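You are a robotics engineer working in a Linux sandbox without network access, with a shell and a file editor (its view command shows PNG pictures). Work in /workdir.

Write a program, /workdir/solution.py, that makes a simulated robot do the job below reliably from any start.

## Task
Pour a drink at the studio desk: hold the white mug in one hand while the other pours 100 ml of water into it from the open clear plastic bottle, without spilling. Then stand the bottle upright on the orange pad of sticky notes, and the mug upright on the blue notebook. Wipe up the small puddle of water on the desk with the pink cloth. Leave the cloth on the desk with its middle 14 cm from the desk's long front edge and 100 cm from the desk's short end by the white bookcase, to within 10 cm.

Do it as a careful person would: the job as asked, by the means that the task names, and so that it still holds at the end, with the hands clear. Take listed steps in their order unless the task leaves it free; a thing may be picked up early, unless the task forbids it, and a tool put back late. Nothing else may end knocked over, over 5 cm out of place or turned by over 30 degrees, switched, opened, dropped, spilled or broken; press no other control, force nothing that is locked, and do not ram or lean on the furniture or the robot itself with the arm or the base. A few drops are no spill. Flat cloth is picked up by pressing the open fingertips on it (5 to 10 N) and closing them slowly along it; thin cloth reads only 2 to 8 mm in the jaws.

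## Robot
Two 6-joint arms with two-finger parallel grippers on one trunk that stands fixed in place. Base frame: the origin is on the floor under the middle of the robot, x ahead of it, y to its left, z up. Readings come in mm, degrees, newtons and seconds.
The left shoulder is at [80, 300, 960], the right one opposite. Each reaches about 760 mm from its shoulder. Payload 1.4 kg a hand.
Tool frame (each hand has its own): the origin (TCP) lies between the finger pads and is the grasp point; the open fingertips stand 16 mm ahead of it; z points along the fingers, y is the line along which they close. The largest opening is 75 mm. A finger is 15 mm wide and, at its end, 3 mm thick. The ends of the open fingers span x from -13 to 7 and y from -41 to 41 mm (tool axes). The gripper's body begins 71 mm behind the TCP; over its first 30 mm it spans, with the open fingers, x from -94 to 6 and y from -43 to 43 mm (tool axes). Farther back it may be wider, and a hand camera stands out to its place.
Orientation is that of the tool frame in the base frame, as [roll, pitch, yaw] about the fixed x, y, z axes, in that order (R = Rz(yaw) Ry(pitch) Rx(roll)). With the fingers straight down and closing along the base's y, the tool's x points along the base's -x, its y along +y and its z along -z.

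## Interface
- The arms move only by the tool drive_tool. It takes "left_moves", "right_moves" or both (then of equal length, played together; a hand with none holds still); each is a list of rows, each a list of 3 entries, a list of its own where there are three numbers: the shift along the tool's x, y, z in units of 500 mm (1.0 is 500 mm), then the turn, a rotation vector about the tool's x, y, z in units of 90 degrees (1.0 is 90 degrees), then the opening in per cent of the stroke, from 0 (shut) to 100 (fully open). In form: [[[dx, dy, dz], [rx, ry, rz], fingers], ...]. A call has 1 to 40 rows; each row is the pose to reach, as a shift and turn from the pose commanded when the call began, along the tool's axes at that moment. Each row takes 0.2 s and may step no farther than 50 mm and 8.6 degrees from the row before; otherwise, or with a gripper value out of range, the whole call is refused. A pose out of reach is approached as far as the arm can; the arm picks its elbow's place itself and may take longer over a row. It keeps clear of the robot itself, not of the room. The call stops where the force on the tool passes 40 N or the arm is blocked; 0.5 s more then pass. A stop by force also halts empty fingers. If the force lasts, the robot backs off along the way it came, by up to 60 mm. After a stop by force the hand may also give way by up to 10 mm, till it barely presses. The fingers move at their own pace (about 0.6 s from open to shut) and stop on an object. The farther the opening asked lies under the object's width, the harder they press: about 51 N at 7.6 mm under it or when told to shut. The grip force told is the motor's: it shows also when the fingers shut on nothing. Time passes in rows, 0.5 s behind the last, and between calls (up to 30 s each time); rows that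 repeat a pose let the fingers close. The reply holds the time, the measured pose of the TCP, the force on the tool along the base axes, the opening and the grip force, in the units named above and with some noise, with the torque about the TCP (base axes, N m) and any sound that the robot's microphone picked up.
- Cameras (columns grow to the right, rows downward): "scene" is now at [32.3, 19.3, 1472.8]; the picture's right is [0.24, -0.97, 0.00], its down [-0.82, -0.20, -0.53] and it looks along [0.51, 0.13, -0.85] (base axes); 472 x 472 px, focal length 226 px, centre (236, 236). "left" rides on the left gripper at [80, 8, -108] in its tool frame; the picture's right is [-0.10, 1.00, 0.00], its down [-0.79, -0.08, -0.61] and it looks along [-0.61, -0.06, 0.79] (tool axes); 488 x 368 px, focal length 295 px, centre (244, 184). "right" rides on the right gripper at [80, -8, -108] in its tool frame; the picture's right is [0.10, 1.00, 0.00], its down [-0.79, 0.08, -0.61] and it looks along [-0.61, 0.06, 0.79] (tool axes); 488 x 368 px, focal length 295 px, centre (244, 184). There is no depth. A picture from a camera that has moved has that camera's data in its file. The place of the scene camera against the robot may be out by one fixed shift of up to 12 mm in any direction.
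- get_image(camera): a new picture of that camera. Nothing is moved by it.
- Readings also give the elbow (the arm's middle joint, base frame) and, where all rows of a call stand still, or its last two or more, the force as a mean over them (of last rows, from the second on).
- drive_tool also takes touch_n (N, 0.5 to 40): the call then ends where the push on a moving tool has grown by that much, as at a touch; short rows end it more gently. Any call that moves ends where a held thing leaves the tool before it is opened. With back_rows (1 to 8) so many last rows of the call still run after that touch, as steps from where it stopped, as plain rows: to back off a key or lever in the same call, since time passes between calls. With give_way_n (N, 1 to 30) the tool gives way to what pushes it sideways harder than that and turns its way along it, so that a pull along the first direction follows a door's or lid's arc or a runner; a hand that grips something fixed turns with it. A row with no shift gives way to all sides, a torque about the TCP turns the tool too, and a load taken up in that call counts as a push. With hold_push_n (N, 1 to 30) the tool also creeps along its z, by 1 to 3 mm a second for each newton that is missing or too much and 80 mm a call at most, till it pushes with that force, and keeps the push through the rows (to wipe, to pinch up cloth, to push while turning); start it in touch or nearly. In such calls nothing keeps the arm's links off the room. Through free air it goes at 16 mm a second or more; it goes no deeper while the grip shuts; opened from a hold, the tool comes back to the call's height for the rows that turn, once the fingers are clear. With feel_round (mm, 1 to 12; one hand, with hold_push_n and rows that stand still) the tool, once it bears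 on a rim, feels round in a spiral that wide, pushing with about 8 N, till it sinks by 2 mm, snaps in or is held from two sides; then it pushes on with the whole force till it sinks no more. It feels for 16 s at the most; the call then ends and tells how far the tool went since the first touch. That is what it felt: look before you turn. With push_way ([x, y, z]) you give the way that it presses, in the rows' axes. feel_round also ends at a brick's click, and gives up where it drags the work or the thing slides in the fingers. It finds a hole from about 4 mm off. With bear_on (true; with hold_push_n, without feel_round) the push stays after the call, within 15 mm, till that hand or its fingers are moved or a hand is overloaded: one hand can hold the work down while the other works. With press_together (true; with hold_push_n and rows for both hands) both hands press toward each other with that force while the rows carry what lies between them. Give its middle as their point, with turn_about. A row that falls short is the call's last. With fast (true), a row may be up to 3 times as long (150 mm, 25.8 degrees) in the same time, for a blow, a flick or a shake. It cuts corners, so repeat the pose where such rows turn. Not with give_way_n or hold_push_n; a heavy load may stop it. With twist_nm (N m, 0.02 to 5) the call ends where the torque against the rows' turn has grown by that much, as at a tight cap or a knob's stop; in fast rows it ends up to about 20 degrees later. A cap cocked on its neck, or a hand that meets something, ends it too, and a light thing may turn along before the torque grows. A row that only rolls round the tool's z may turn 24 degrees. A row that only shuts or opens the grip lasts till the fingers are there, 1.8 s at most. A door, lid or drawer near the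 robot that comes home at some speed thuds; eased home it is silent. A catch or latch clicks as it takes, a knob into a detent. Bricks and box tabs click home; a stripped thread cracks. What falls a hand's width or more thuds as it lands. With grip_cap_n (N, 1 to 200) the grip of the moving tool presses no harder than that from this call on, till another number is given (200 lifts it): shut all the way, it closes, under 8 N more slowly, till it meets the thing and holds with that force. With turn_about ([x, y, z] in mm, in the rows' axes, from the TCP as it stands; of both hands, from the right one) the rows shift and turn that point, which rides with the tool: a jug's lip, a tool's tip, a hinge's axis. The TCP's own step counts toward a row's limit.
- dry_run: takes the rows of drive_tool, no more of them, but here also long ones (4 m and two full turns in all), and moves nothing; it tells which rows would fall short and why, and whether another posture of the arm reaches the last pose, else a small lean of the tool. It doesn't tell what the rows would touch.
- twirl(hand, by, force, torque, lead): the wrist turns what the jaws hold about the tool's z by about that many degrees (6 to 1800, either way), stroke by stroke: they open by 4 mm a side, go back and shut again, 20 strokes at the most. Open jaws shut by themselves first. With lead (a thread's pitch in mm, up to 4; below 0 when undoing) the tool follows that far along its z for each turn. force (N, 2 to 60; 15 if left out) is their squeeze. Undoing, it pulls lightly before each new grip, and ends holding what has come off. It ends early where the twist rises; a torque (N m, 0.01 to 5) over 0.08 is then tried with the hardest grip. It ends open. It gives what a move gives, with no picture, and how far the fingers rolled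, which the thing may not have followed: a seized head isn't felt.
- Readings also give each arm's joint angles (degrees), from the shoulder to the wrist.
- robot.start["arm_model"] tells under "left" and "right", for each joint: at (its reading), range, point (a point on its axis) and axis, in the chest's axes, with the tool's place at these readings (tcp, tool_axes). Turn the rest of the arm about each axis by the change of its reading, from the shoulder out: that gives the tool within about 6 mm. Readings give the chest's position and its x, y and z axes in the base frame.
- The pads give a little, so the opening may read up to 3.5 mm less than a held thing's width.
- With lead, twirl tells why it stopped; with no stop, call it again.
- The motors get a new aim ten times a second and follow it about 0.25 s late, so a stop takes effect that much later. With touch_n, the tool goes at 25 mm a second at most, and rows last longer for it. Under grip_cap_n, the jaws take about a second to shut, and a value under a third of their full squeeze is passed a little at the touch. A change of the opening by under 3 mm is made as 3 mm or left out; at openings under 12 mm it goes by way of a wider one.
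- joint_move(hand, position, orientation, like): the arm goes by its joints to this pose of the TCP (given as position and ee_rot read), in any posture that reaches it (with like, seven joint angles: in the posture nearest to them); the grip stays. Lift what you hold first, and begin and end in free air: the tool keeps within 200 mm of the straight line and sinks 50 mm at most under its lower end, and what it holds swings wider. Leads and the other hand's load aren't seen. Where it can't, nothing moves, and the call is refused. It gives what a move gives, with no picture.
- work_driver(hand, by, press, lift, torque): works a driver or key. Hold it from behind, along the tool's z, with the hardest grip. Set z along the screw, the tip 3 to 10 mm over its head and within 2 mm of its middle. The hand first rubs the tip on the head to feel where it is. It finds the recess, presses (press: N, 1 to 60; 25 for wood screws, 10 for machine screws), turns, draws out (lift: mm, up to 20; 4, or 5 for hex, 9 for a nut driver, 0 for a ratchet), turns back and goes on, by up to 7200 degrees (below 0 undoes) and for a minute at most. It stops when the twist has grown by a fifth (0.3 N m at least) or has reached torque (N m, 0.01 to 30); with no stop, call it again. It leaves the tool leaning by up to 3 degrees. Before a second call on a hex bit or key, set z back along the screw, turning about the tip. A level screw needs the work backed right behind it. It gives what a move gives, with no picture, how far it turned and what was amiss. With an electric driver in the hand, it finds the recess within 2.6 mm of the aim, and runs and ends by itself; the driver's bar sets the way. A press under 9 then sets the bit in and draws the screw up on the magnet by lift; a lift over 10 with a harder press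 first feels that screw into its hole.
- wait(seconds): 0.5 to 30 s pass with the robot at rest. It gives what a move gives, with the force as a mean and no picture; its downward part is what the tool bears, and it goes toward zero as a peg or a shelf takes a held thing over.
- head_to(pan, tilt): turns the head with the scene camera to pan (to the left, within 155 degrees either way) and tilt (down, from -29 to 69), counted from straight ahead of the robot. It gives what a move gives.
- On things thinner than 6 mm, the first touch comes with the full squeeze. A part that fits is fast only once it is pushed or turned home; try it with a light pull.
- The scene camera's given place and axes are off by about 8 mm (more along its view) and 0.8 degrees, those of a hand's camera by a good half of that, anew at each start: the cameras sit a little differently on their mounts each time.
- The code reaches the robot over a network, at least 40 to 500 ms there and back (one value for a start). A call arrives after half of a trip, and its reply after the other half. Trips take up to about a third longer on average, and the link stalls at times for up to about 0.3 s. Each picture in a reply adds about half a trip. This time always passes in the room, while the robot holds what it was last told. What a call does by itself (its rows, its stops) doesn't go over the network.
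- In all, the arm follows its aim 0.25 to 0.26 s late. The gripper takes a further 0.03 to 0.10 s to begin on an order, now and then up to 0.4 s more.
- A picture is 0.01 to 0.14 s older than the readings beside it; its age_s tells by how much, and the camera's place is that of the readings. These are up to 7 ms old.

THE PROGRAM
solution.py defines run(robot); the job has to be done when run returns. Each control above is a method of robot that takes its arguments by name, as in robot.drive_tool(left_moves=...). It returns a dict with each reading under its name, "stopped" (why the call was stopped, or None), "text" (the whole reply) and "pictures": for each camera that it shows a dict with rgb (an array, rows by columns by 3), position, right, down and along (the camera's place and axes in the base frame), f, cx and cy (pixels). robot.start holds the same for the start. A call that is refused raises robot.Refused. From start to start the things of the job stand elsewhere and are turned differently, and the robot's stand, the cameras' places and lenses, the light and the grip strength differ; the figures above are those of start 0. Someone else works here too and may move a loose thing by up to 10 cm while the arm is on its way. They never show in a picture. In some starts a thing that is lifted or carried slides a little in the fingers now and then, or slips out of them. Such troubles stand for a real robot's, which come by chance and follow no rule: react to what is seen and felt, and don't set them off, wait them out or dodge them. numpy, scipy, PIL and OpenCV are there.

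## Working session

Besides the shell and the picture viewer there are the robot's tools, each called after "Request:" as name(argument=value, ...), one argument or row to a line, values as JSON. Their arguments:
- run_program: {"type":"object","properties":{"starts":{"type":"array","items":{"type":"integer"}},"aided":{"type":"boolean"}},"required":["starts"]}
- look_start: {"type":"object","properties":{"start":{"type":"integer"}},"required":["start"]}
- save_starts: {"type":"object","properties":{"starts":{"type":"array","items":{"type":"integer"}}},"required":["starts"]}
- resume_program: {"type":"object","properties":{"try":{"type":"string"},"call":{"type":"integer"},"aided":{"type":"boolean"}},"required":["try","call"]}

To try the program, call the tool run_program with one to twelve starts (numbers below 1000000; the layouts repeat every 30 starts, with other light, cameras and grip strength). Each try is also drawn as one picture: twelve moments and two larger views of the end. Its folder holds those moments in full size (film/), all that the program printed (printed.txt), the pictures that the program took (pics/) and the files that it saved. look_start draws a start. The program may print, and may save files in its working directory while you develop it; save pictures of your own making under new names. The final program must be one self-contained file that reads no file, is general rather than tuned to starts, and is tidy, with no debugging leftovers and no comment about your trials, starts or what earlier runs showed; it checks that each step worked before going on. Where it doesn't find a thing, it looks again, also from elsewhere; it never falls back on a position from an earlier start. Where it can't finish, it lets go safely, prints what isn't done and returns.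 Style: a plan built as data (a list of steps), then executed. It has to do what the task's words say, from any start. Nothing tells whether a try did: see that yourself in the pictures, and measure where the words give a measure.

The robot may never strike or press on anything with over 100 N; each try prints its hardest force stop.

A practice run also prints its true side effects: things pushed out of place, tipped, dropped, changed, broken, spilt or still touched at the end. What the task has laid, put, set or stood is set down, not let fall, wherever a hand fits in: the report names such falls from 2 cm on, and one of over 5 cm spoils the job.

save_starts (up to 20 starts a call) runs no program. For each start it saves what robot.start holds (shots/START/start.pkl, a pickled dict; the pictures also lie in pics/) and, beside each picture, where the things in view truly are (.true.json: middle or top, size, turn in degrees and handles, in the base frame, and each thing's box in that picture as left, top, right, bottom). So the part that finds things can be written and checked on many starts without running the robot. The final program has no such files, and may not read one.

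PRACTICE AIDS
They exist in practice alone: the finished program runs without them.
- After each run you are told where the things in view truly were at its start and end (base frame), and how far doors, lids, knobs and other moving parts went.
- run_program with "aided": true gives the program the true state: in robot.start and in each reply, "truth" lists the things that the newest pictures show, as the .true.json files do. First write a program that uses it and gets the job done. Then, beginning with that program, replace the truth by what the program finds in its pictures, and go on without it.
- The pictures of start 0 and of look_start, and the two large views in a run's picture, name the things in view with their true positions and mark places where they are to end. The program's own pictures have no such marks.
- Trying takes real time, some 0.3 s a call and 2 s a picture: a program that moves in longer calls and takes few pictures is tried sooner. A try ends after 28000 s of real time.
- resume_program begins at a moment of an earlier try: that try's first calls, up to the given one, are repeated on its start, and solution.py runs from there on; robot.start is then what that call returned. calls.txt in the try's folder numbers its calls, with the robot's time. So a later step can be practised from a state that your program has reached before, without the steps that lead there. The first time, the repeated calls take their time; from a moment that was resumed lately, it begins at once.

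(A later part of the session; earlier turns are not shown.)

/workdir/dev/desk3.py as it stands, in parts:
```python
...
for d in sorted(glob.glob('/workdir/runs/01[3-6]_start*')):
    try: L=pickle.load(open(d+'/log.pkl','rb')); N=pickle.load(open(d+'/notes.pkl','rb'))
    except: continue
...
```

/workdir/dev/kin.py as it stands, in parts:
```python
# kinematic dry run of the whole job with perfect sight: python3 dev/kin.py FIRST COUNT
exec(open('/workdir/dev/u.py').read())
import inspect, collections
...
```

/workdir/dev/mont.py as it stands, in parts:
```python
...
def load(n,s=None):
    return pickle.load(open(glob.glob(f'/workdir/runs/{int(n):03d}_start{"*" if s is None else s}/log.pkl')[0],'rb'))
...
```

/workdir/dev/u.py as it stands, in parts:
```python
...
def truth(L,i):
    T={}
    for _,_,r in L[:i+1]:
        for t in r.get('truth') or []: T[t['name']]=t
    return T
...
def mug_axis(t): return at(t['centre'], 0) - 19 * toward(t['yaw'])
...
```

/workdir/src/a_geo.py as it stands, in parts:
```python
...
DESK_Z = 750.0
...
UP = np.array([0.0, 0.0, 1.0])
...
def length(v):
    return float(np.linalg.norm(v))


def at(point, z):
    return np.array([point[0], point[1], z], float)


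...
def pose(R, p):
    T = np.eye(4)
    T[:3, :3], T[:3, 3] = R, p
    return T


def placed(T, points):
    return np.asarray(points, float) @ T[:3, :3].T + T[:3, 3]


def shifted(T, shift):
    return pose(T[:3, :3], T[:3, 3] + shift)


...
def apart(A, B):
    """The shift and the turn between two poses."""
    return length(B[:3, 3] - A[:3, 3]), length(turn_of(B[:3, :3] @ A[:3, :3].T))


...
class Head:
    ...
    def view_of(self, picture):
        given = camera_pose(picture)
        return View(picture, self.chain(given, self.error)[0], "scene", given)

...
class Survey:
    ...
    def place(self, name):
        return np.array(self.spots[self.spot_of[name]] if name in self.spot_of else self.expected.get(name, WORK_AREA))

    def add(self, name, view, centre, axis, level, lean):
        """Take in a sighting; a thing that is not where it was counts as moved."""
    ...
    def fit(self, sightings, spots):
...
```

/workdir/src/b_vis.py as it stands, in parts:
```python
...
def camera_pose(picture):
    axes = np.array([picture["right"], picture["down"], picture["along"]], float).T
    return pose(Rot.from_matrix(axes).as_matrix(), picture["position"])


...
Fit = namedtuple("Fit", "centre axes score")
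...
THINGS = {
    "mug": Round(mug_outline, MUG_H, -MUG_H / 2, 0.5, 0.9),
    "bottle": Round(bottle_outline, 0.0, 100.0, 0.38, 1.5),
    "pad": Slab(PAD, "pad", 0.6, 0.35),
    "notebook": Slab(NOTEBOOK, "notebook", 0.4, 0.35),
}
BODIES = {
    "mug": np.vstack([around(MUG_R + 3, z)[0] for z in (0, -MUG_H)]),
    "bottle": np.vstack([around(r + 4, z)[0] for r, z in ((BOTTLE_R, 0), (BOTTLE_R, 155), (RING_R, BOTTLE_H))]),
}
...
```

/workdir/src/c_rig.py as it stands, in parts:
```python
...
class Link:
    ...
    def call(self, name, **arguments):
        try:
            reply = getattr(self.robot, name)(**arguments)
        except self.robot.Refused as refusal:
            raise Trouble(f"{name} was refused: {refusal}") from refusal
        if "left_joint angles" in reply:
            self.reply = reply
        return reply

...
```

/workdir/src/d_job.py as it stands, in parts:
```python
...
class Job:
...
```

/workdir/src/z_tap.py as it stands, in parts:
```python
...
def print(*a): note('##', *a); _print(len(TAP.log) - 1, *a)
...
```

View /workdir/runs/023_start110/film.png

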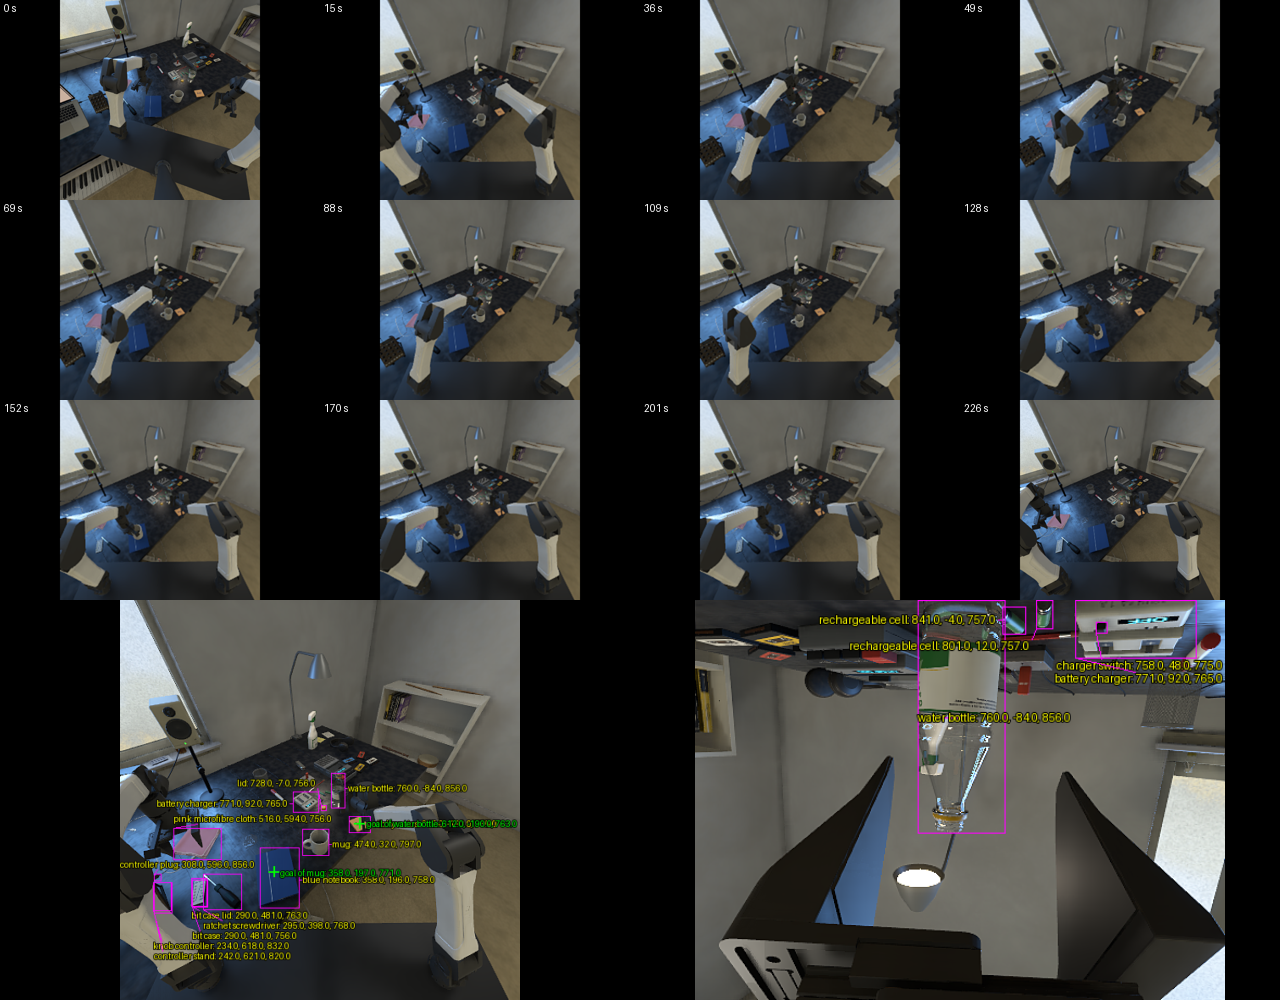

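```bash
cd /workdir; ls runs/023_start110 runs/023_start110/pics | head -100; cut -c1-150 runs/023_start110/calls.txt | sed -n 1,140p; cat mk.sh fin.sh; cat src/z_tap.py; cat dev/u.py
```

```text
runs/023_start110:
calls.txt
film
film.png
pics
printed.txt
solution.py

runs/023_start110/pics:
000_left.json
000_left.png
000_right.json
000_right.png
000_scene.json
000_scene.png
005_scene.json
005_scene.png
006_right.json
006_right.png
009_right.json
009_right.png
011_right.json
011_right.png
014_right.json
014_right.png
017_left.json
017_left.png
020_left.json
020_left.png
022_left.json
022_left.png
025_left.json
025_left.png
028_left.json
028_left.png
034_left.json
034_left.png
039_left.json
039_left.png
044_left.json
044_left.png
049_left.json
049_left.png
051_left.json
051_left.png
054_left.json
054_left.png
056_left.json
056_left.png
059_left.json
059_left.png
070_left.json
070_left.png
075_left.json
075_left.png
080_left.json
080_left.png
082_left.json
082_left.png
085_left.json
085_left.png
087_left.json
087_left.png
090_left.json
090_left.png
092_right.json
092_right.png
096_right.json
096_right.png
100_left.json
100_left.png
103_right.json
103_right.png
105_right.json
105_right.png
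110_left.json
110_left.png
112_right.json
112_right.png
114_right.json
114_right.png
119_left.json
119_left.png
121_right.json
121_right.png
125_right.json
125_right.png
129_left.json
129_left.png
131_right.json
131_right.png
134_right.json
134_right.png
138_left.json
138_left.png
140_right.json
140_right.png
143_right.json
143_right.png
147_left.json
1 2.4 s drive_tool
2 5.3 s drive_tool
3 6.7 s head_to
4 6.9 s get_image
5 9.5 s get_image
6 14.7 s drive_tool
7 14.8 s get_image
8 18.4 s drive_tool
9 18.6 s get_image
10 20.8 s drive_tool
11 21.0 s get_image
12 30.8 s drive_tool
13 31.0 s get_image
14 36.2 s drive_tool
15 36.4 s get_image
16 39.8 s drive_tool
17 40.0 s get_image
18 42.1 s drive_tool
19 42.3 s get_image
20 49.5 s drive_tool
21 49.6 s get_image
22 52.1 s drive_tool
23 53.8 s drive_tool
24 54.7 s drive_tool
25 56.3 s drive_tool
26 56.5 s get_image
27 62.8 s drive_tool
28 64.3 s drive_tool
29 66.0 s drive_tool
30 66.2 s get_image
31 69.4 s drive_tool
32 71.1 s drive_tool
33 72.0 s drive_tool
34 72.2 s get_image
35 73.7 s drive_tool
36 74.6 s drive_tool
37 75.5 s drive_tool
38 75.7 s get_image
39 78.0 s drive_tool
40 78.2 s get_image
41 81.5 s drive_tool
42 81.7 s get_image
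43 85.1 s drive_tool
44 85.3 s get_image
45 88.2 s drive_tool
46 88.4 s get_image
47 90.5 s drive_tool
48 92.1 s drive_tool
49 94.0 s drive_tool
50 95.0 s drive_tool
51 97.5 s drive_tool
52 99.4 s drive_tool
53 101.1 s drive_tool
54 102.6 s drive_tool
55 102.8 s get_image
56 109.4 s drive_tool
57 111.1 s drive_tool
58 112.0 s drive_tool
59 112.2 s get_image
60 113.8 s drive_tool
61 114.9 s drive_tool
62 115.8 s drive_tool
63 116.1 s get_image
64 118.5 s drive_tool
65 118.6 s get_image
66 121.9 s drive_tool
67 122.1 s get_image
68 124.5 s drive_tool
69 124.7 s get_image
70 128.4 s drive_tool
71 128.7 s get_image
72 132.9 s drive_tool
73 133.1 s get_image
74 136.6 s drive_tool
75 137.5 s drive_tool
76 137.6 s get_image
77 139.4 s drive_tool
78 140.3 s drive_tool
79 141.2 s drive_tool
80 141.4 s get_image
81 144.2 s drive_tool
82 144.4 s get_image
83 148.4 s drive_tool
84 148.6 s get_image
85 150.6 s drive_tool
86 151.6 s drive_tool
87 152.5 s drive_tool
88 152.7 s get_image
89 155.6 s drive_tool
90 155.8 s get_image
91 159.3 s drive_tool
92 159.4 s get_image
93 161.2 s drive_tool
94 162.1 s drive_tool
95 162.9 s drive_tool
96 163.1 s get_image
97 165.9 s drive_tool
98 166.1 s get_image
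99 169.4 s drive_tool
100 170.3 s drive_tool
101 170.4 s get_image
102 171.9 s drive_tool
103 172.8 s drive_tool
104 173.7 s drive_tool
105 173.9 s get_image
106 176.7 s drive_tool
107 176.9 s get_image
108 180.1 s drive_tool
109 180.3 s get_image
110 181.8 s drive_tool
111 182.7 s drive_tool
112 183.6 s drive_tool
113 183.8 s get_image
114 186.7 s drive_tool
115 186.9 s get_image
116 190.3 s drive_tool
117 190.6 s get_image
118 192.1 s drive_tool
119 193.0 s drive_tool
120 193.9 s drive_tool
121 194.1 s get_image
122 196.9 s drive_tool
123 197.1 s get_image
124 200.8 s drive_tool
125 201.0 s get_image
126 202.8 s drive_tool
127 203.7 s drive_tool
128 207.2 s drive_tool
129 207.4 s get_image
130 209.1 s drive_tool
131 210.0 s drive_tool
132 210.9 s drive_tool
133 212.5 s drive_tool
134 213.9 s drive_tool
135 215.0 s drive_tool
136 218.1 s drive_tool
137 220.0 s drive_tool
138 221.7 s drive_tool
139 226.4 s drive_tool
cat src/[a-z]_*.py > solution.py; python3 -m py_compile solution.py
# builds the final file: no tap, no notes
cat src/[a-y]_*.py | grep -vE '^\s*(if [^:]*: )?(note|keep|final_note)\(' > solution.py; python3 -m py_compile solution.py


# ---- dev only
import pickle, time, traceback
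np.set_printoptions(precision=1, suppress=True, linewidth=200)
class Tap:
    def __init__(s, robot):
        s.rb = robot; s.start = robot.start; s.Refused = robot.Refused; s.log = [('start', None, robot.start)]; s.notes = []; s.lines = []
    def __getattr__(s, name):
        def f(**kw):
            r = getattr(s.rb, name)(**kw); s.log.append((name, kw, r))
            if r.get('stopped') or r.get('sounds'): note('!!', name, r.get('stopped'), r.get('sounds'))
            return r
        return f
TAP = None
def note(*a):
    if TAP: TAP.lines.append(' '.join(str(round(float(x), 2) if isinstance(x, (float, np.floating)) else x) for x in (len(TAP.log) - 1, *a)))
def keep(tag, **kw):
    if TAP: TAP.notes.append((len(TAP.log) - 1, tag, pickle.loads(pickle.dumps(kw))))
def off(name, T):
    for t in TAP.log[-1][2].get('truth') or []:
        if t['name'] == {'bottle': 'water bottle'}.get(name, name):
            c = placed(T, (0, 0, 106.5 if name == 'bottle' else -47.5))
            return f"T{np.array(t['centre']) - (19 * toward(t['yaw']) if name == 'mug' else 0) - c} {t.get('tilt', 0)}/{lean_of(T[:3, 2]):.0f}"
    return ''
def final_note(job):
    v = job.left.look(); T = job.left.arm.tool(v.reading) @ job.held['mug']; f = THINGS['mug'].refine(v, T[:3, 3], T[:3, 2], 3, 2)
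    R = upright(f.axes[:, 2]); v.p = f.centre + R @ (v.p - f.centre); v.R = R @ v.R
    h, c = water_level(v, pose(np.eye(3), f.centre)); note('FINAL', (h - MUG_FLOOR) * ML_PER_MM, c, f.score, off('mug', T))
_run, _print = run, print
def print(*a): note('##', *a); _print(len(TAP.log) - 1, *a)
def run(robot):
    global TAP
    TAP = Tap(robot)
    try: _run(TAP)
    except Exception: _print(traceback.format_exc()[-900:])
    finally:
        pickle.dump(TAP.log, open('log.pkl', 'wb')); pickle.dump(TAP.notes, open('notes.pkl', 'wb')); open('notes.txt', 'w').write('\n'.join(TAP.lines) + '\n')
import sys,json,time,pickle,glob; sys.path.insert(0,'/workdir/dev')
from mont import load,mont,lab,rect
for _f in sorted(glob.glob('/workdir/src/[a-y]_*.py')): exec(compile(open(_f).read(),_f,'exec'))
np.set_printoptions(precision=1, suppress=True, linewidth=200)
def truth(L,i):
    T={}
    for _,_,r in L[:i+1]:
        for t in r.get('truth') or []: T[t['name']]=t
    return T
def shot(s):
    T={}
    for c in ['left','right','scene']:
        for t in json.load(open(f'/workdir/shots/{s}/pics/000_{c}.true.json'))['things']: T[t['name']]=t
    return pickle.load(open(f'/workdir/shots/{s}/start.pkl','rb')),T
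def raw(p,c='scene'): return View(p,camera_pose(p),c,camera_pose(p))
def mug_axis(t): return at(t['centre'], 0) - 19 * toward(t['yaw'])
def dots(im,v,P,k,col=(0,0,255),r=16):
    for u in np.clip(v.project(np.asarray(P,float)),-1e4,1e4): cv2.circle(im,tuple(np.round(((u+.5)*k-.5)*16).astype(int)),r,col,-1,cv2.LINE_AA,4)
def show(im,v,shape,R,c,k,col=(0,0,255)):
    for P,*_ in shape.parts: dots(im,v,P@R.T+c,k,col)
def show_fit(im,v,name,fit,k):
    th=THINGS[name]; show(im,v,th.shape if hasattr(th,'shape') else th.outline(seen_from(v,fit.centre,fit.axes[:,2])),fit.axes,fit.centre,k)
def big(v,k): return cv2.resize(v.rgb[:,:,::-1],None,fx=k,fy=k,interpolation=cv2.INTER_CUBIC)
def crop(im,u,k,w,h):
    M=np.float32([[1,0,w/2-u[0]*k],[0,1,h/2-u[1]*k]]); return cv2.warpAffine(im,np.round(M),(w,h))
```

```bash
cd /workdir && cp solution.py dev/final_023.py && sh mk.sh && grep -nE 'note\(|keep\(' src/d_job.py | cut -c1-220; cat dev/rep.py
```

```text
78:        keep("sight", name=name, fit=tuple(fit), T=pose(view.R, view.p), camera=view.camera)
80:            note("no", name, view.camera, fit.score)
87:        note(name, view.camera, fit.score, fit.centre - self.survey.place(name), self.survey.place(name)[:2], "NEW" * (self.survey.spot_of[name] != spot))
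95:        keep("sight", name=name, fit=tuple(fit), T=pose(view.R, view.p), camera=view.camera)
96:        note(name, view.camera, fit.score, fit.centre - near)
160:        note("LEARN", hand.name, shift, score, hand.arm.error)
198:        keep("sight", name=name, fit=tuple(fit), T=pose(view.R, view.p), camera=hand.name)
200:        note("held", name, fit.score, (np.linalg.inv(tool) @ seen)[:3, 3], apart(T, seen)[1], hand.width, off(name, T))
233:        note("down", name, hand.tool[:3, 3] - down[:3, 3], self.link.reply[hand.name + "_ft_force"])
234:        if name == "mug" and self.ml: final_note(self)
296:        note("GRASP", wall, pitch, HANDLE_WAYS[np.argmax(self.handle)])
311:        note("at", hand.tool[:3, 3] - grasp[:3, 3], fit.score, fit.centre - rim)
370:        keep("sight", name="bottle", fit=tuple(fit), T=pose(view.R, view.p), camera=hand.name)
371:        note("at", hand.tool[:3, 3] - grasp[:3, 3], fit.score, fit.centre - place, off("bottle", pose(np.eye(3), place)))
395:        note("level", level, clearness)
405:        keep("neck", fit=tuple(fit), T=pose(view.R, view.p), mug=self.pose_of("mug"))
406:        note("neck", fit.score, fit.centre - ring + self.miss, lean_of(T[:3, 2]), off("bottle", T))
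417:        note("SEAT", placed(self.held["bottle"], neck) - meant)
458:        note("POUR", tilt, self.ml, self.link.reply["clock"], pushed)
493:        note("POURED", self.ml)
515:        note("STOOD", name, self.beyond(support, self.survey.place(name)))
543:            if len(evidence) >= 3: note("PUDDLE", likeliest, best.max(), best[near > 70].max())
551:        note("cloth", view.camera, len(patch) * 16, patch.mean(0) if len(patch) else None)
585:        note("pinch", hand.width, placed(hand.tool, TIPS) - spot, self.link.reply["left_ft_force"])
615:        note("wiped", hand.width, placed(hand.tool, TIPS) - self.puddle, self.link.reply["left_ft_force"])
623:        note("LEFT", left_over)
643:        note("LAID", self.survey.place("cloth") - goal, goal, middle - goal)
# compact report of runs: python3 dev/rep.py RUN
import sys,glob,re
for d in sorted(glob.glob(f'/workdir/runs/{int(sys.argv[1]):03d}_start*'),key=lambda d:int(d.split('start')[1])):
    try: T=open(d+'/notes.txt').read().splitlines()
    except Exception: print(d,'no notes'); continue
    g=lambda k:[l for l in T if len(l.split())>1 and l.split()[1]==k]
    print('==',d.split('start')[1],'| grasp',[' '.join(l.split()[2:4]) for l in g('GRASP')],'| stood',[l.split()[-1] for l in g('STOOD')],'| pud',[' '.join(l.split()[-2:]) for l in g('PUDDLE')],[l.split()[-1] for l in g('LEFT')],'| laid',[l.split('[')[1].split(']')[0] for l in g('LAID')])
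    P=[l.split() for l in g('POUR')]
    print('  pour',' '.join(f'{float(p[2]):.0f}:{float(p[3]):.0f}' for p in P if float(p[3])>0),'->',[l.split()[-1] for l in g('POURED')],'final',[' '.join(l.split()[2:5]+l.split()[-1:]) for l in g('FINAL')],'pushed',max([max(abs(float(x)) for x in l.split('[')[1].split(']')[0].split()) for l in g('POUR') if '[' in l]+[0]),'neck min',min([float(l.split()[2]) for l in g('neck')[2:]]+[9]),'mug min',min([float(l.split()[3]) for l in g('held') if 'mug' in l]+[9]),'bottle min',min([float(l.split()[3]) for l in g('held') if 'bottle' in l]+[9]))
    for l in g('!!')+g('##')[:-1]: print('  ',l[:170])
```

Request:
run_program(
  starts=[110],
  aided=true,
)

```text
start 110: the program ran to its end; ended at 410 s after 259 calls; force stops 0; side effects: none; picture: runs/024_start110/film.png
truly, at the start (base frame, mm): mug middle [483.0, 20.0, 797.0], turned 107.0 degrees; water bottle middle [760.0, -84.0, 856.0], turned 12.0 degrees; sticky notes middle [612.0, -190.0, 755.0], turned -64.0 degrees; blue notebook middle [358.0, 196.0, 758.0], turned 107.0 degrees; pink microfibre cloth middle [516.0, 594.0, 756.0], its own corners [[428.0, 523.0, 752.0], [438.0, 519.0, 754.0], [440.0, 519.0, 757.0], [434.0, 533.0, 763.0]], 28% lying open; desk side leaf top [785.0, -233.0, 750.0], turned -45.0 degrees; notebook cover middle [358.0, 197.0, 767.0], turned to -0.0 degrees (shut 0.0, open 178.0); ratchet screwdriver middle [295.0, 398.0, 768.0], turned -123.0 degrees; knob controller middle [234.0, 618.0, 832.0], turned -46.0 degrees; controller stand middle [242.0, 621.0, 820.0], turned -45.0 degrees; battery charger middle [771.0, 92.0, 765.0], turned -45.0 degrees; marker pen middle [827.0, 262.0, 759.0], turned 43.0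 degrees
truly, at the end (base frame, mm): mug middle [353.0, 211.0, 815.0], turned 97.0 degrees; water bottle middle [609.0, -188.0, 866.0], turned 6.0 degrees; sticky notes middle [612.0, -189.0, 755.0], turned -64.0 degrees; blue notebook middle [358.0, 196.0, 758.0], turned 107.0 degrees; pink microfibre cloth middle [507.0, 38.0, 768.0], its own corners [[439.0, 80.0, 751.0], [414.0, 9.0, 751.0], [421.0, -9.0, 751.0], [420.0, 1.0, 758.0]], 18% lying open; desk side leaf top [785.0, -233.0, 750.0], turned -45.0 degrees; bit case lid middle [290.0, 481.0, 763.0], turned to -0.0 degrees (shut 0.0, open 150.0); ratchet screwdriver middle [295.0, 398.0, 768.0], turned -123.0 degrees; bit case middle [290.0, 481.0, 756.0], turned -72.0 degrees; knob controller middle [234.0, 618.0, 832.0], turned -46.0 degrees; controller stand middle [242.0, 621.0, 820.0], turned -45.0 degrees; notebook cover middle [358.0, 197.0, 767.0], turned to -0.0 degrees (shut 0.0, open 178.0); controller cord middle [457.0, 680.0, 778.0]
truly, parts that move: notebook cover turns from 0 (shut) to 178 (open) degrees: -0 at the start, -0 to -0 on the way, -0 at the end; backslash key slides from 0 (shut) to 1 (open) mm: -0 at the start, -0 to -0 on the way, -0 at the end; delete key slides from 0 (shut) to 1 (open) mm: -0 at the start, -0 to -0 on the way, -0 at the end; enter key slides from 0 (shut) to 1 (open) mm: -0 at the start, -0 to -0 on the way, -0 at the end; second shift key slides from 0 (shut) to 1 (open) mm: -0 at the start, -0 to -0 on the way, -0 at the end; down key slides from 0 (shut) to 1 (open) mm: -0 at the start, -0 to -0 on the way, -0 at the end; bit case lid turns from 0 (shut) to 150 (open) degrees: -0 at the start, -0 to -0 on the way, -0 at the end; charger switch slides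 from 0 (shut) to 10 (open) mm: 0 at the start, 0 to 0 on the way, 0 at the end
42 pour 100 ml into the mug: the bottle is no longer where it was
51 pour 100 ml into the mug: the bottle is no longer where it was
59 pour 100 ml into the mug: the bottle is no longer where it was
67 pour 100 ml into the mug: the bottle is no longer where it was
75 pour 100 ml into the mug: the bottle is no longer where it was
83 pour 100 ml into the mug: the bottle is no longer where it was
259 Done; the mug holds about 104 ml.
```

```bash
cd /workdir && sed -n 1,90p runs/024_start110/notes.txt | cut -c1-170
```

```text
4 mug scene 0.92 [ 1.2 -0.  -1.7] [490.5  -8.3] NEW
4 bottle scene 0.72 [ 0.5 -0.1 -0.5] [756.4 -95.4] NEW
4 pad scene 0.88 [  55.7 -198.1    0.1]
4 notebook scene 0.78 [-197.1  182.1   -1.6]
11 bottle right 0.77 [-6.8 10.3 -2.3] [760.7 -82. ] 
11 no mug right 0.36
11 pad right 0.88 [ 0.3 -3.8  5.6]
11 bottle right 0.82 [ -5.7 -14.1  -8. ] [758.6 -78. ] 
11 no mug right 0.44
11 pad right 0.85 [-1.6 -0.9  2. ]
11 bottle right 0.79 [-4.8  1.5  3.5] [758.8 -77.6] 
11 mug right 0.58 [-0.3 -0.9  5.8] [488.4   4.3] 
11 pad right 0.82 [-4.1  0.7  5.5]
11 LEARN right [ 5.   8.1 -1.7] 0.53 [ -1.3  -1.7   0.    0.6  -1.5   2.7   0.6  -0.6 -10.1]
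19 mug left 0.9 [  8.3 -26.6  25.1] [490.5   0.3] 
19 no bottle left 0.28
19 mug left 1.0 [-0.7  1.5  3. ] [489.9   0. ] 
19 bottle left 0.62 [-8.6 -3.2  0. ] [753.9 -84.5] 
19 mug left 1.0 [-0.5  2.6  3.3] [490.6   0.4] 
19 bottle left 0.59 [-5.3  5.4 -0.3] [751.9 -86.1] 
19 LEARN left [ 4.8  2.1 -3.7] 0.54 [ 0.   1.2 -0.1  5.3  1.8  0.4 19.3 -2.3 -2.7]
21 mug left 0.99 [ 1.8 -2.   4.5] [489.3  -0.2] 
21 GRASP 155.03 90 105
25 mug left 1.01 [-0.4  1.5 -2.1] [488.1   2.2] 
28 mug left 0.98 [ 0.3  1.3 -1.1] [488.3   2.6] 
30 at [ 0.4 -2.3  5.7] 0.87 [-0.   0.  -3.4]
32 held mug 0.85 [ -7.8 -36.7  -2.8] 0.85 6.4 T[-0.4  0.2  4. ] 0/0
36 held mug 0.82 [ -7.7 -36.7  -2.6] 0.38 6.4 T[-1.9 -1.8  1.9] 1/1
38 held mug 0.83 [ -7.8 -36.9  -2.6] 0.29 6.4 T[ 0.8 -2.4  4.3] 1/1
40 bottle right 0.79 [ 2.2  3.2 -4.6] [748.4 -81.6] 
40 pad right 0.75 [-1.3  0.6  0.8]
42 bottle right 0.9 [-0.6 -0.7  1.8] [769.2 -90. ] NEW
42 ## pour 100 ml into the mug: the bottle is no longer where it was
46 held mug 0.83 [ -7.7 -36.8  -2.4] 0.08 6.4 T[ 1.4 -1.8  4.5] 1/0
48 bottle right 0.8 [ 5.5  2.2 -5.3] [745.9 -85.2] NEW
48 pad right 0.78 [-2.1 -2.8  2. ]
51 bottle right 0.91 [-0.4 -0.2  0.6] [767.4 -89.4] NEW
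51 ## pour 100 ml into the mug: the bottle is no longer where it was
55 held mug 0.85 [ -7.7 -36.8  -2.4] 0.0 6.4 T[ 2.  -1.7  5.2] 1/0
57 bottle right 0.79 [ 4.4  1.7 -4.1] [747.1 -85. ] NEW
57 pad right 0.84 [-0.8 -2.   0.8]
59 bottle right 0.91 [-1.  -0.4  1.2] [768.6 -86.4] NEW
59 ## pour 100 ml into the mug: the bottle is no longer where it was
63 held mug 0.84 [ -7.7 -36.9  -2.4] 0.08 6.4 T[ 1.  -1.2  5.2] 1/0
65 bottle right 0.78 [ 5.2  2.  -4.6] [745.5 -85. ] NEW
65 pad right 0.84 [-2.3 -2.7  2.9]
67 bottle right 0.9 [-0.6 -0.3  0.6] [766.6 -86.7] NEW
67 ## pour 100 ml into the mug: the bottle is no longer where it was
71 held mug 0.83 [ -7.7 -36.9  -2.5] 0.03 6.4 T[ 1.2 -2.5  4. ] 1/0
73 bottle right 0.79 [ 4.9  1.9 -4.4] [747.  -83.9] NEW
73 pad right 0.79 [-2.3 -1.8  2.4]
75 bottle right 0.9 [-0.7 -0.3  0.8] [768.4 -86.2] NEW
75 ## pour 100 ml into the mug: the bottle is no longer where it was
79 held mug 0.84 [ -7.7 -36.8  -2.5] 0.07 6.4 T[ 1.9 -0.8  4.2] 1/0
81 bottle right 0.8 [ 5.3  2.  -4.7] [746.9 -85.5] NEW
81 pad right 0.8 [-1.7 -2.2  1.9]
83 bottle right 0.9 [-0.7 -0.4  0.8] [768.3 -86.4] NEW
83 ## pour 100 ml into the mug: the bottle is no longer where it was
87 held mug 0.85 [ -7.6 -36.6  -2.5] 0.27 6.4 T[ 0.7 -2.4  4.6] 1/1
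89 bottle right 0.79 [-4.1  1.4 -3.3] [757.1 -84.2] 
89 pad right 0.79 [-2.5 -2.9  2.3]
91 bottle right 0.91 [ 4.7 -0.4  1.1] [759.2 -83.7] 
93 bottle right 0.83 [ 6.2 -4.6  1.8] [760.  -83.7] 
97 bottle right 0.8 [ 2.6 -4.   1.8] [759.8 -83.9] 
99 at [0.7 1.3 2.2] 0.62 [ 0.5 -4.6  2.1] T[ 0.2 -0.1 -0.5] 0/0
101 held bottle 0.55 [102.7   0.9  22.8] 2.46 60.0 T[0.4 3.1 0.7] 1/0
103 held bottle 0.53 [103.5   0.2  21.4] 0.77 60.0 T[-2.9  1.7 -6.9] 1/2
105 held bottle 0.56 [104.9  -0.6  18.9] 2.06 60.0 T[-2.4 -1.2 -4.9] 3/0
105 SEAT [-2.1 -0.6 -3.2]
107 held mug 0.84 [ -7.7 -36.8  -2.4] 0.19 6.4 T[-3.  -1.7  4.9] 1/0
113 neck 0.7 [-0.6 -0.5 -9.7] 67.97 T[-1.3 -3.6 -2.3] 70/68
117 neck 0.69 [  1.8  -3.6 -12.3] 68.05 T[-0.5 -4.5 -3.3] 70/68
120 neck 0.71 [  5.1  -1.7 -13.9] 70.13 T[-0.5 -4.  -3.9] 72/70
123 neck 0.73 [  5.   -0.4 -11.8] 71.81 T[-0.1 -3.7 -2.6] 74/72
126 held mug 0.75 [ -7.7 -36.8  -2.3] 0.1 6.4 T[-4.3 -3.5  3.2] 1/0
126 level 69.75 -0.08
126 POUR 72.0 0.0 198.8 [0. 0. 0.]
126 neck 0.75 [  4.6  -0.7 -11.6] 72.08 T[-0.1 -4.6 -2.4] 74/72
129 held mug 0.75 [ -7.7 -36.7  -2.4] 0.01 6.4 T[-4.1 -3.6  3.2] 1/0
129 level 19.25 -0.08
129 POUR 73.5 0.0 201.7 [-0.  0.  0.]
129 neck 0.74 [  4.8  -0.8 -12.5] 73.73 T[-1.  -4.6 -2.9] 76/74
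132 held mug 0.75 [ -7.7 -36.7  -2.3] 0.02 6.4 T[-4.2 -3.6  3.2] 1/0
132 level 21.0 -0.03
132 POUR 75.0 0.0 204.4 [-0.  0.  0.]
132 neck 0.75 [  4.3  -0.3 -11.5] 75.17 T[-0.7 -4.3 -2.4] 77/75
135 held mug 0.75 [ -7.7 -36.7  -2.4] 0.01 6.4 T[-3.4 -3.7  3.2] 1/0
135 level 17.25 -0.05
135 POUR 76.5 0.0 207.2 [-0.  0.  0.]
135 neck 0.74 [  4.4  -0.4 -11.8] 76.35 T[-0.6 -4.2 -2.8] 78/76
```

```bash
cd /workdir && python3 - <<'E'
import cv2,numpy as np,glob
fs=sorted(glob.glob('runs/023_start110/pics/*_left.png'))
fs=[f for f in fs if 17<=int(f.split('/')[-1][:3])<=82]
ims=[]
for f in fs:
    im=cv2.resize(cv2.imread(f),None,fx=.8,fy=.8,interpolation=cv2.INTER_AREA); cv2.putText(im,f.split('/')[-1][:3],(5,18),0,.6,(0,255,255),2); ims.append(im)
while len(ims)%4: ims.append(ims[0]*0)
cv2.imwrite('v/m.png',np.vstack([np.hstack(ims[i:i+4]) for i in range(0,len(ims),4)]))
print(len(fs))
E
cat runs/023_start110/pics/020_left.json; sed -n 1,12p runs/024_start110/calls.txt; cat dev/mont.py | head -30
```

```text
17
{"position": [406.2, 168.1, 1089.7], "right": [0.9025, 0.4245, 0.0726], "down": [0.1794, -0.5238, 0.8328], "along": [0.3916, -0.7385, -0.5488], "f": 294.7, "cx": 244.0, "cy": 184.0, "age_s": 0.036}1 2.6 s drive_tool
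2 5.6 s drive_tool
3 7.0 s head_to
4 7.2 s get_image
5 9.5 s get_image
6 14.7 s drive_tool
7 14.8 s get_image
8 18.4 s drive_tool
9 18.6 s get_image
10 20.8 s drive_tool
11 21.0 s get_image
12 29.5 s drive_tool
import sys,pickle,cv2,numpy as np,glob
def load(n,s=None):
    return pickle.load(open(glob.glob(f'/workdir/runs/{int(n):03d}_start{"*" if s is None else s}/log.pkl')[0],'rb'))
def mont(ims,cols,out,w=None):
    if w: ims=[cv2.resize(i,(w,int(i.shape[0]*w/i.shape[1])),interpolation=cv2.INTER_CUBIC if w>i.shape[1] else cv2.INTER_AREA) for i in ims]
    H=max(i.shape[0] for i in ims); W=max(i.shape[1] for i in ims)
    rows=(len(ims)+cols-1)//cols; M=np.zeros((rows*H,min(cols,len(ims))*W,3),np.uint8)
    for k,i in enumerate(ims):
        if i.ndim==2: i=np.dstack([i]*3)
        M[k//cols*H:k//cols*H+i.shape[0],k%cols*W:k%cols*W+i.shape[1]]=i
    cv2.imwrite(out,M)
def lab(im,t):
    im=np.ascontiguousarray(im); cv2.putText(im,str(t),(4,16),0,0.55,(0,255,255),1,cv2.LINE_AA); return im
if __name__=='__main__':
    L=load(*sys.argv[1].split('.')); cams=sys.argv[2].split(','); cols=int(sys.argv[3]); w=int(sys.argv[4])
    sel=eval(sys.argv[5]) if len(sys.argv)>5 else range(1,len(L))
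    ims=[]
    for i in sel:
        if i>=len(L): break
        n,kw,r=L[i]
        for c,p in (r.get('pictures') or {}).items():
            if c in cams: ims.append(lab(p['rgb'][:,:,::-1].copy(),f'{i} {n.split(":")[-1]}'))
    print(len(ims)); mont(ims,cols,'/workdir/v/m.png',w or None)
def camT(p):
    T=np.eye(4); T[:3,:3]=np.array([p['right'],p['down'],p['along']]).T; T[:3,3]=p['position']; return T
def proj(p,P,T=None):
    T=camT(p) if T is None else T
    c=(np.atleast_2d(P)-T[:3,3])@T[:3,:3]
    return np.c_[p['cx']+p['f']*c[:,0]/c[:,2],p['cy']+p['f']*c[:,1]/c[:,2]],c[:,2]
def circ(c,r,z,n=48):
```

View /workdir/v/m.png

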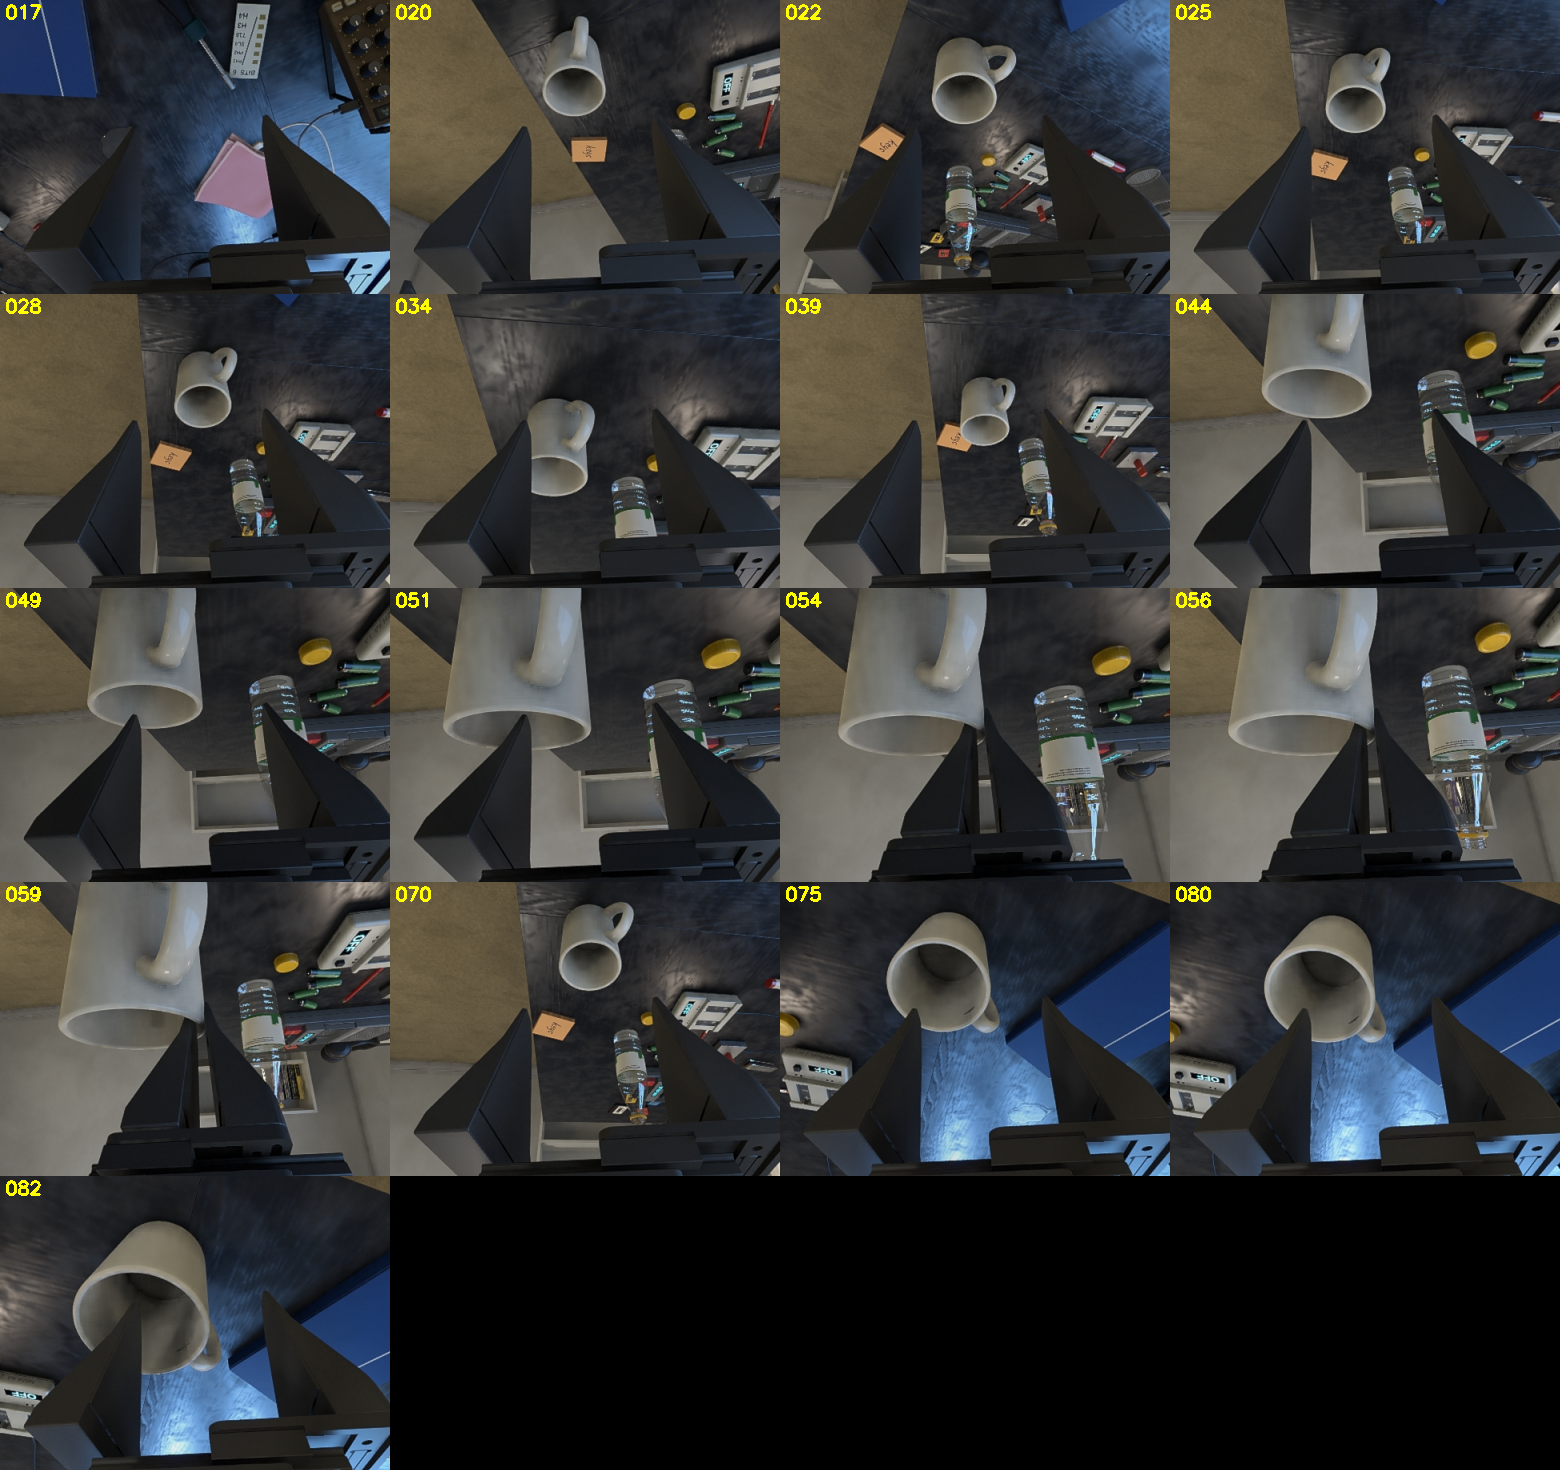

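```bash
cd /workdir && ls runs/*/notes.pkl | tr '\n' ' '; cat > dev/refeed.py <<'E'
exec(open('/workdir/dev/u.py').read())
import os,re
class R0:
    def __init__(s,st): s.start=st
def refeed(d, verbose=False):
    L=pickle.load(open(d+'/log.pkl','rb')); N=pickle.load(open(d+'/notes.pkl','rb')); txt=open(d+'/notes.txt').read().splitlines()
    job=Job(R0(L[0][2])); S=job.survey
    shift={l.split()[2]:np.array(l.split('[')[1].split(']')[0].split(),float) for l in txt if ' LEARN ' in l}
    for h in (job.left,job.right): h.mount=shifted(h.given_mount,-shift[h.name])
    pics=[(i,c,p) for i,(n,kw,r) in enumerate(L) for c,p in (r.get('pictures') or {}).items() if n=='get_image']
    out=[]; last={}
    firstheld=min([int(l.split()[0]) for l in txt if ' held bottle' in l]+[999])
    mugheld=min([int(l.split()[0]) for l in txt if ' held mug' in l]+[999])
    for i,tag,k in N:
        if tag!='sight' or i>=firstheld-2: continue
        name,cam,T=k['name'],k['camera'],k['T']; fit=Fit(*k['fit']); th=THINGS[name]
        if name=='mug' and i>=mugheld: continue
        if fit.score<th.least+(0.35 if name not in BODIES else 0): continue
        if name not in BODIES and i>=mugheld: continue
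        j,c,p=min([x for x in pics if x[1]==cam and x[0]<=i][-4:],key=lambda x:sum(np.multiply(apart(camera_pose(x[2]),T),(1,5))))
        job.link.reply=L[j][2] if 'left_joint angles' in L[j][2] else job.link.reply
        v=job.head.view_of(p) if cam=='scene' else getattr(job,cam).view_of(p)
        M=pose(v.R,v.p)@np.linalg.inv(T); centre=placed(M,fit.centre); axis=M[:3,:3]@fit.axes[:,2] if name in BODIES else UP
        t=truth(L,j).get({'bottle':'water bottle','pad':'sticky notes','notebook':'blue notebook'}.get(name,name))
        tp=(mug_axis(t) if name=='mug' else at(t['centre'],0)) if t else None
        before=S.place(name).copy(); had=name in S.spot_of; spot=S.spot_of.get(name)
        costs=[]; fit0=S.fit
        def spy(a,b):
            r=fit0(a,b); costs.append(r[0]); return r
        S.fit=spy
        S.add(name,v,centre,axis,DESK_Z+th.origin,30.0 if cam=='scene' else th.lean); del S.fit
        real=length(tp-last[name]) if tp is not None and name in last else -1
        if tp is not None: last[name]=tp
        if had: out.append(dict(d=d[-12:],i=i,name=name,cam=cam,gap=costs[1]-costs[0],shift=length((centre-before)[:2]),real=real,new=S.spot_of[name]!=spot,err=(at(S.place(name),0)-tp)[:2] if tp is not None else None,dist=length(centre-v.p)))
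    return out
if __name__=='__main__':
    A=[]
    for d in sorted(glob.glob('/workdir/runs/0*/notes.pkl')):
        d=os.path.dirname(d)
        if int(d.split('/')[-1][:3]) in (15,16,17,24) or int(d.split('/')[-1][:3])>24:
            try: A+=refeed(d)
            except Exception as e: print(d,repr(e))
    print(len(A))
    for a in A:
        if a['gap']>8 or a['real']>3 or a['new']: print(a['d'],a['i'],a['name'],a['cam'],'gap %.0f shift %.0f real %.0f dist %.0f'%(a['gap'],a['shift'],a['real'],a['dist']),'NEW'*a['new'],a['err'])
E
python3 dev/refeed.py
```

```text
runs/006_start0/notes.pkl runs/007_start0/notes.pkl runs/008_start0/notes.pkl runs/009_start0/notes.pkl runs/010_start0/notes.pkl runs/013_start11/notes.pkl runs/013_start20/notes.pkl runs/013_start5/notes.pkl runs/013_start7/notes.pkl runs/014_start20/notes.pkl runs/014_start5/notes.pkl runs/015_start11/notes.pkl runs/015_start13/notes.pkl runs/015_start2/notes.pkl runs/015_start5/notes.pkl runs/016_start21/notes.pkl runs/016_start3/notes.pkl runs/016_start7/notes.pkl runs/016_start8/notes.pkl runs/017_start18/notes.pkl runs/017_start22/notes.pkl runs/017_start23/notes.pkl runs/017_start25/notes.pkl runs/017_start26/notes.pkl runs/017_start4/notes.pkl runs/017_start6/notes.pkl runs/017_start9/notes.pkl runs/022_start61/notes.pkl runs/022_start72/notes.pkl runs/024_start110/notes.pkl 365
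/015_start11 21 mug left gap 48 shift 12 real 0 dist 314 NEW [-8. 13.]
/015_start11 24 mug left gap 13 shift 13 real 0 dist 186  [-2.7  5.3]
/015_start11 37 bottle right gap 123 shift 14 real 0 dist 434 NEW [-16.4 -33. ]
/015_start11 39 bottle right gap 70 shift 40 real 0 dist 294 NEW [ 4.3 -1.7]
/015_start13 21 mug left gap 24 shift 9 real 0 dist 329 NEW [-1.2  4.3]
/015_start13 42 bottle right gap 15 shift 5 real 0 dist 443 NEW [-15.8  -0.9]
/015_start13 44 bottle right gap 15 shift 20 real 0 dist 302 NEW [ 0.  -4.9]
s/015_start2 21 mug left gap 9 shift 5 real 0 dist 309  [ 0.3 -1.2]
s/015_start2 42 bottle right gap 395 shift 26 real 0 dist 456 NEW [-61.2 -26.9]
s/015_start2 44 bottle right gap 197 shift 70 real 0 dist 302 NEW [-2.6  4. ]
s/015_start5 21 mug left gap 59 shift 16 real 0 dist 321 NEW [23.8 -8.7]
s/015_start5 24 mug left gap 12 shift 12 real 25 dist 194  [-3.1  9.3]
s/015_start5 28 mug left gap 847 shift 76 real 63 dist 227 NEW [ 6.2 -1.1]
s/015_start5 85 bottle right gap 8 shift 8 real 0 dist 229  [-3.7  9.9]
/016_start21 19 bottle left gap 8 shift 9 real 0 dist 562  [-7.6  0.7]
/016_start21 21 mug left gap 53 shift 14 real 0 dist 329 NEW [-13.6  -9.1]
/016_start21 29 mug left gap 1182 shift 88 real 0 dist 329 NEW [-39.2 -95.5]
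/016_start21 34 mug left gap 12 shift 9 real 90 dist 181  [-4.1 -8.4]
/016_start21 48 bottle right gap 508 shift 36 real 0 dist 523 NEW [-74.8 -39.6]
/016_start21 50 bottle right gap 283 shift 83 real 0 dist 295 NEW [ 2.9 -2.9]
s/016_start3 40 bottle right gap 33 shift 8 real 0 dist 438 NEW [-14.5 -11.7]
s/016_start3 42 bottle right gap 19 shift 23 real 0 dist 297 NEW [1.7 0.4]
s/016_start7 11 bottle right gap 9 shift 1 real 0 dist 441  [-3.2 -2.3]
s/016_start7 21 mug left gap 29 shift 6 real 0 dist 361 NEW [-10.6   1.9]
s/016_start7 24 mug left gap 8 shift 12 real 0 dist 199  [-3.2 -3.1]
s/016_start7 72 bottle right gap 16 shift 11 real 0 dist 441 NEW [ 8.6 -3.8]
s/016_start7 74 bottle right gap 9 shift 3 real 0 dist 301  [ 7.8 -5.3]
s/016_start8 21 mug left gap 17 shift 6 real 0 dist 313 NEW [-10.2  -0.2]
s/016_start8 40 bottle right gap 38 shift 2 real 0 dist 441 NEW [-19.   -9.5]
s/016_start8 42 bottle right gap 20 shift 26 real 0 dist 301 NEW [ 1.2 -2.7]
/017_start18 19 bottle left gap 12 shift 9 real 0 dist 499  [-8.3 -1.6]
/017_start18 21 mug left gap 68 shift 12 real 0 dist 332 NEW [-23.3   2.8]
/017_start18 26 mug left gap 24 shift 18 real 0 dist 188 NEW [-7.1 -4.2]
/017_start22 21 mug left gap 32 shift 10 real 0 dist 313 NEW [-11.4  -8.3]
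/017_start22 24 mug left gap 339 shift 71 real 73 dist 223 NEW [-11.4 -10.7]
/017_start22 28 mug left gap 87 shift 30 real 16 dist 321 NEW [ 2.3 -2.3]
/017_start22 46 bottle right gap 142 shift 8 real 0 dist 504 NEW [-50.7 -19.6]
/017_start22 48 bottle right gap 119 shift 58 real 0 dist 299 NEW [0.5 2.8]
/017_start23 21 mug left gap 18 shift 10 real 0 dist 316 NEW [9.8 4.5]
/017_start23 39 bottle right gap 111 shift 15 real 0 dist 430 NEW [-34.6   1.4]
/017_start23 41 bottle right gap 58 shift 34 real 0 dist 293 NEW [-0.6  3.4]
/017_start25 21 mug left gap 10 shift 4 real 0 dist 323  [-4.4 -0.9]
/017_start25 44 bottle right gap 53 shift 17 real 0 dist 430 NEW [-8.3 16.7]
/017_start25 46 bottle right gap 30 shift 18 real 0 dist 294 NEW [2.4 2.7]
/017_start26 21 mug left gap 84 shift 18 real 0 dist 313 NEW [23.1 -7.9]
/017_start26 25 mug left gap 32 shift 22 real 0 dist 184 NEW [4.  2.6]
/017_start26 37 bottle right gap 228 shift 21 real 0 dist 457 NEW [-40.1 -30.7]
/017_start26 40 bottle right gap 142 shift 55 real 0 dist 288 NEW [2.7 3.2]
s/017_start4 21 mug left gap 21 shift 7 real 0 dist 313 NEW [-4.2  9.8]
s/017_start4 24 mug left gap 8 shift 11 real 0 dist 187  [0.8 3.5]
s/017_start6 40 bottle right gap 92 shift 8 real 0 dist 514 NEW [-37.6 -21.9]
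s/017_start6 43 bottle right gap 72 shift 49 real 0 dist 303 NEW [ 4.5 -3.9]
s/017_start9 21 mug left gap 20 shift 8 real 0 dist 306 NEW [  2.2 -13.2]
s/017_start9 26 mug left gap 14 shift 12 real 0 dist 176  [-1.6 -5.9]
s/017_start9 30 mug left gap 971 shift 78 real 76 dist 213 NEW [-2.1 -1.1]
s/017_start9 39 mug left gap 10 shift 5 real 0 dist 181  [-5.3 -0.7]
s/017_start9 43 mug left gap 12 shift 6 real 0 dist 172  [-2.6 -2.1]
s/017_start9 103 bottle right gap 36 shift 14 real 0 dist 437 NEW [ 5.5 -6.9]
s/017_start9 105 bottle right gap 12 shift 9 real 0 dist 300  [ 5.2 -3.5]
024_start110 21 mug left gap 143 shift 27 real 0 dist 329 NEW [23.1 11.4]
024_start110 25 mug left gap 74 shift 25 real 0 dist 182 NEW [-0.   1.6]
024_start110 40 bottle right gap 120 shift 27 real 0 dist 517 NEW [ -1.1 -28.2]
024_start110 42 bottle right gap 17 shift 20 real 0 dist 300 NEW [ 11.2 -11.3]
024_start110 48 bottle right gap 10 shift 14 real 0 dist 522  [  2.6 -12. ]
024_start110 65 bottle right gap 22 shift 11 real 0 dist 521 NEW [-10.6  -4.2]
024_start110 67 bottle right gap 18 shift 17 real 0 dist 303 NEW [ 8.1 -7. ]
024_start110 73 bottle right gap 11 shift 12 real 0 dist 521  [ 1.1 -5. ]
024_start110 93 bottle right gap 16 shift 7 real 0 dist 233 NEW [ 4.2 -9.9]
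```

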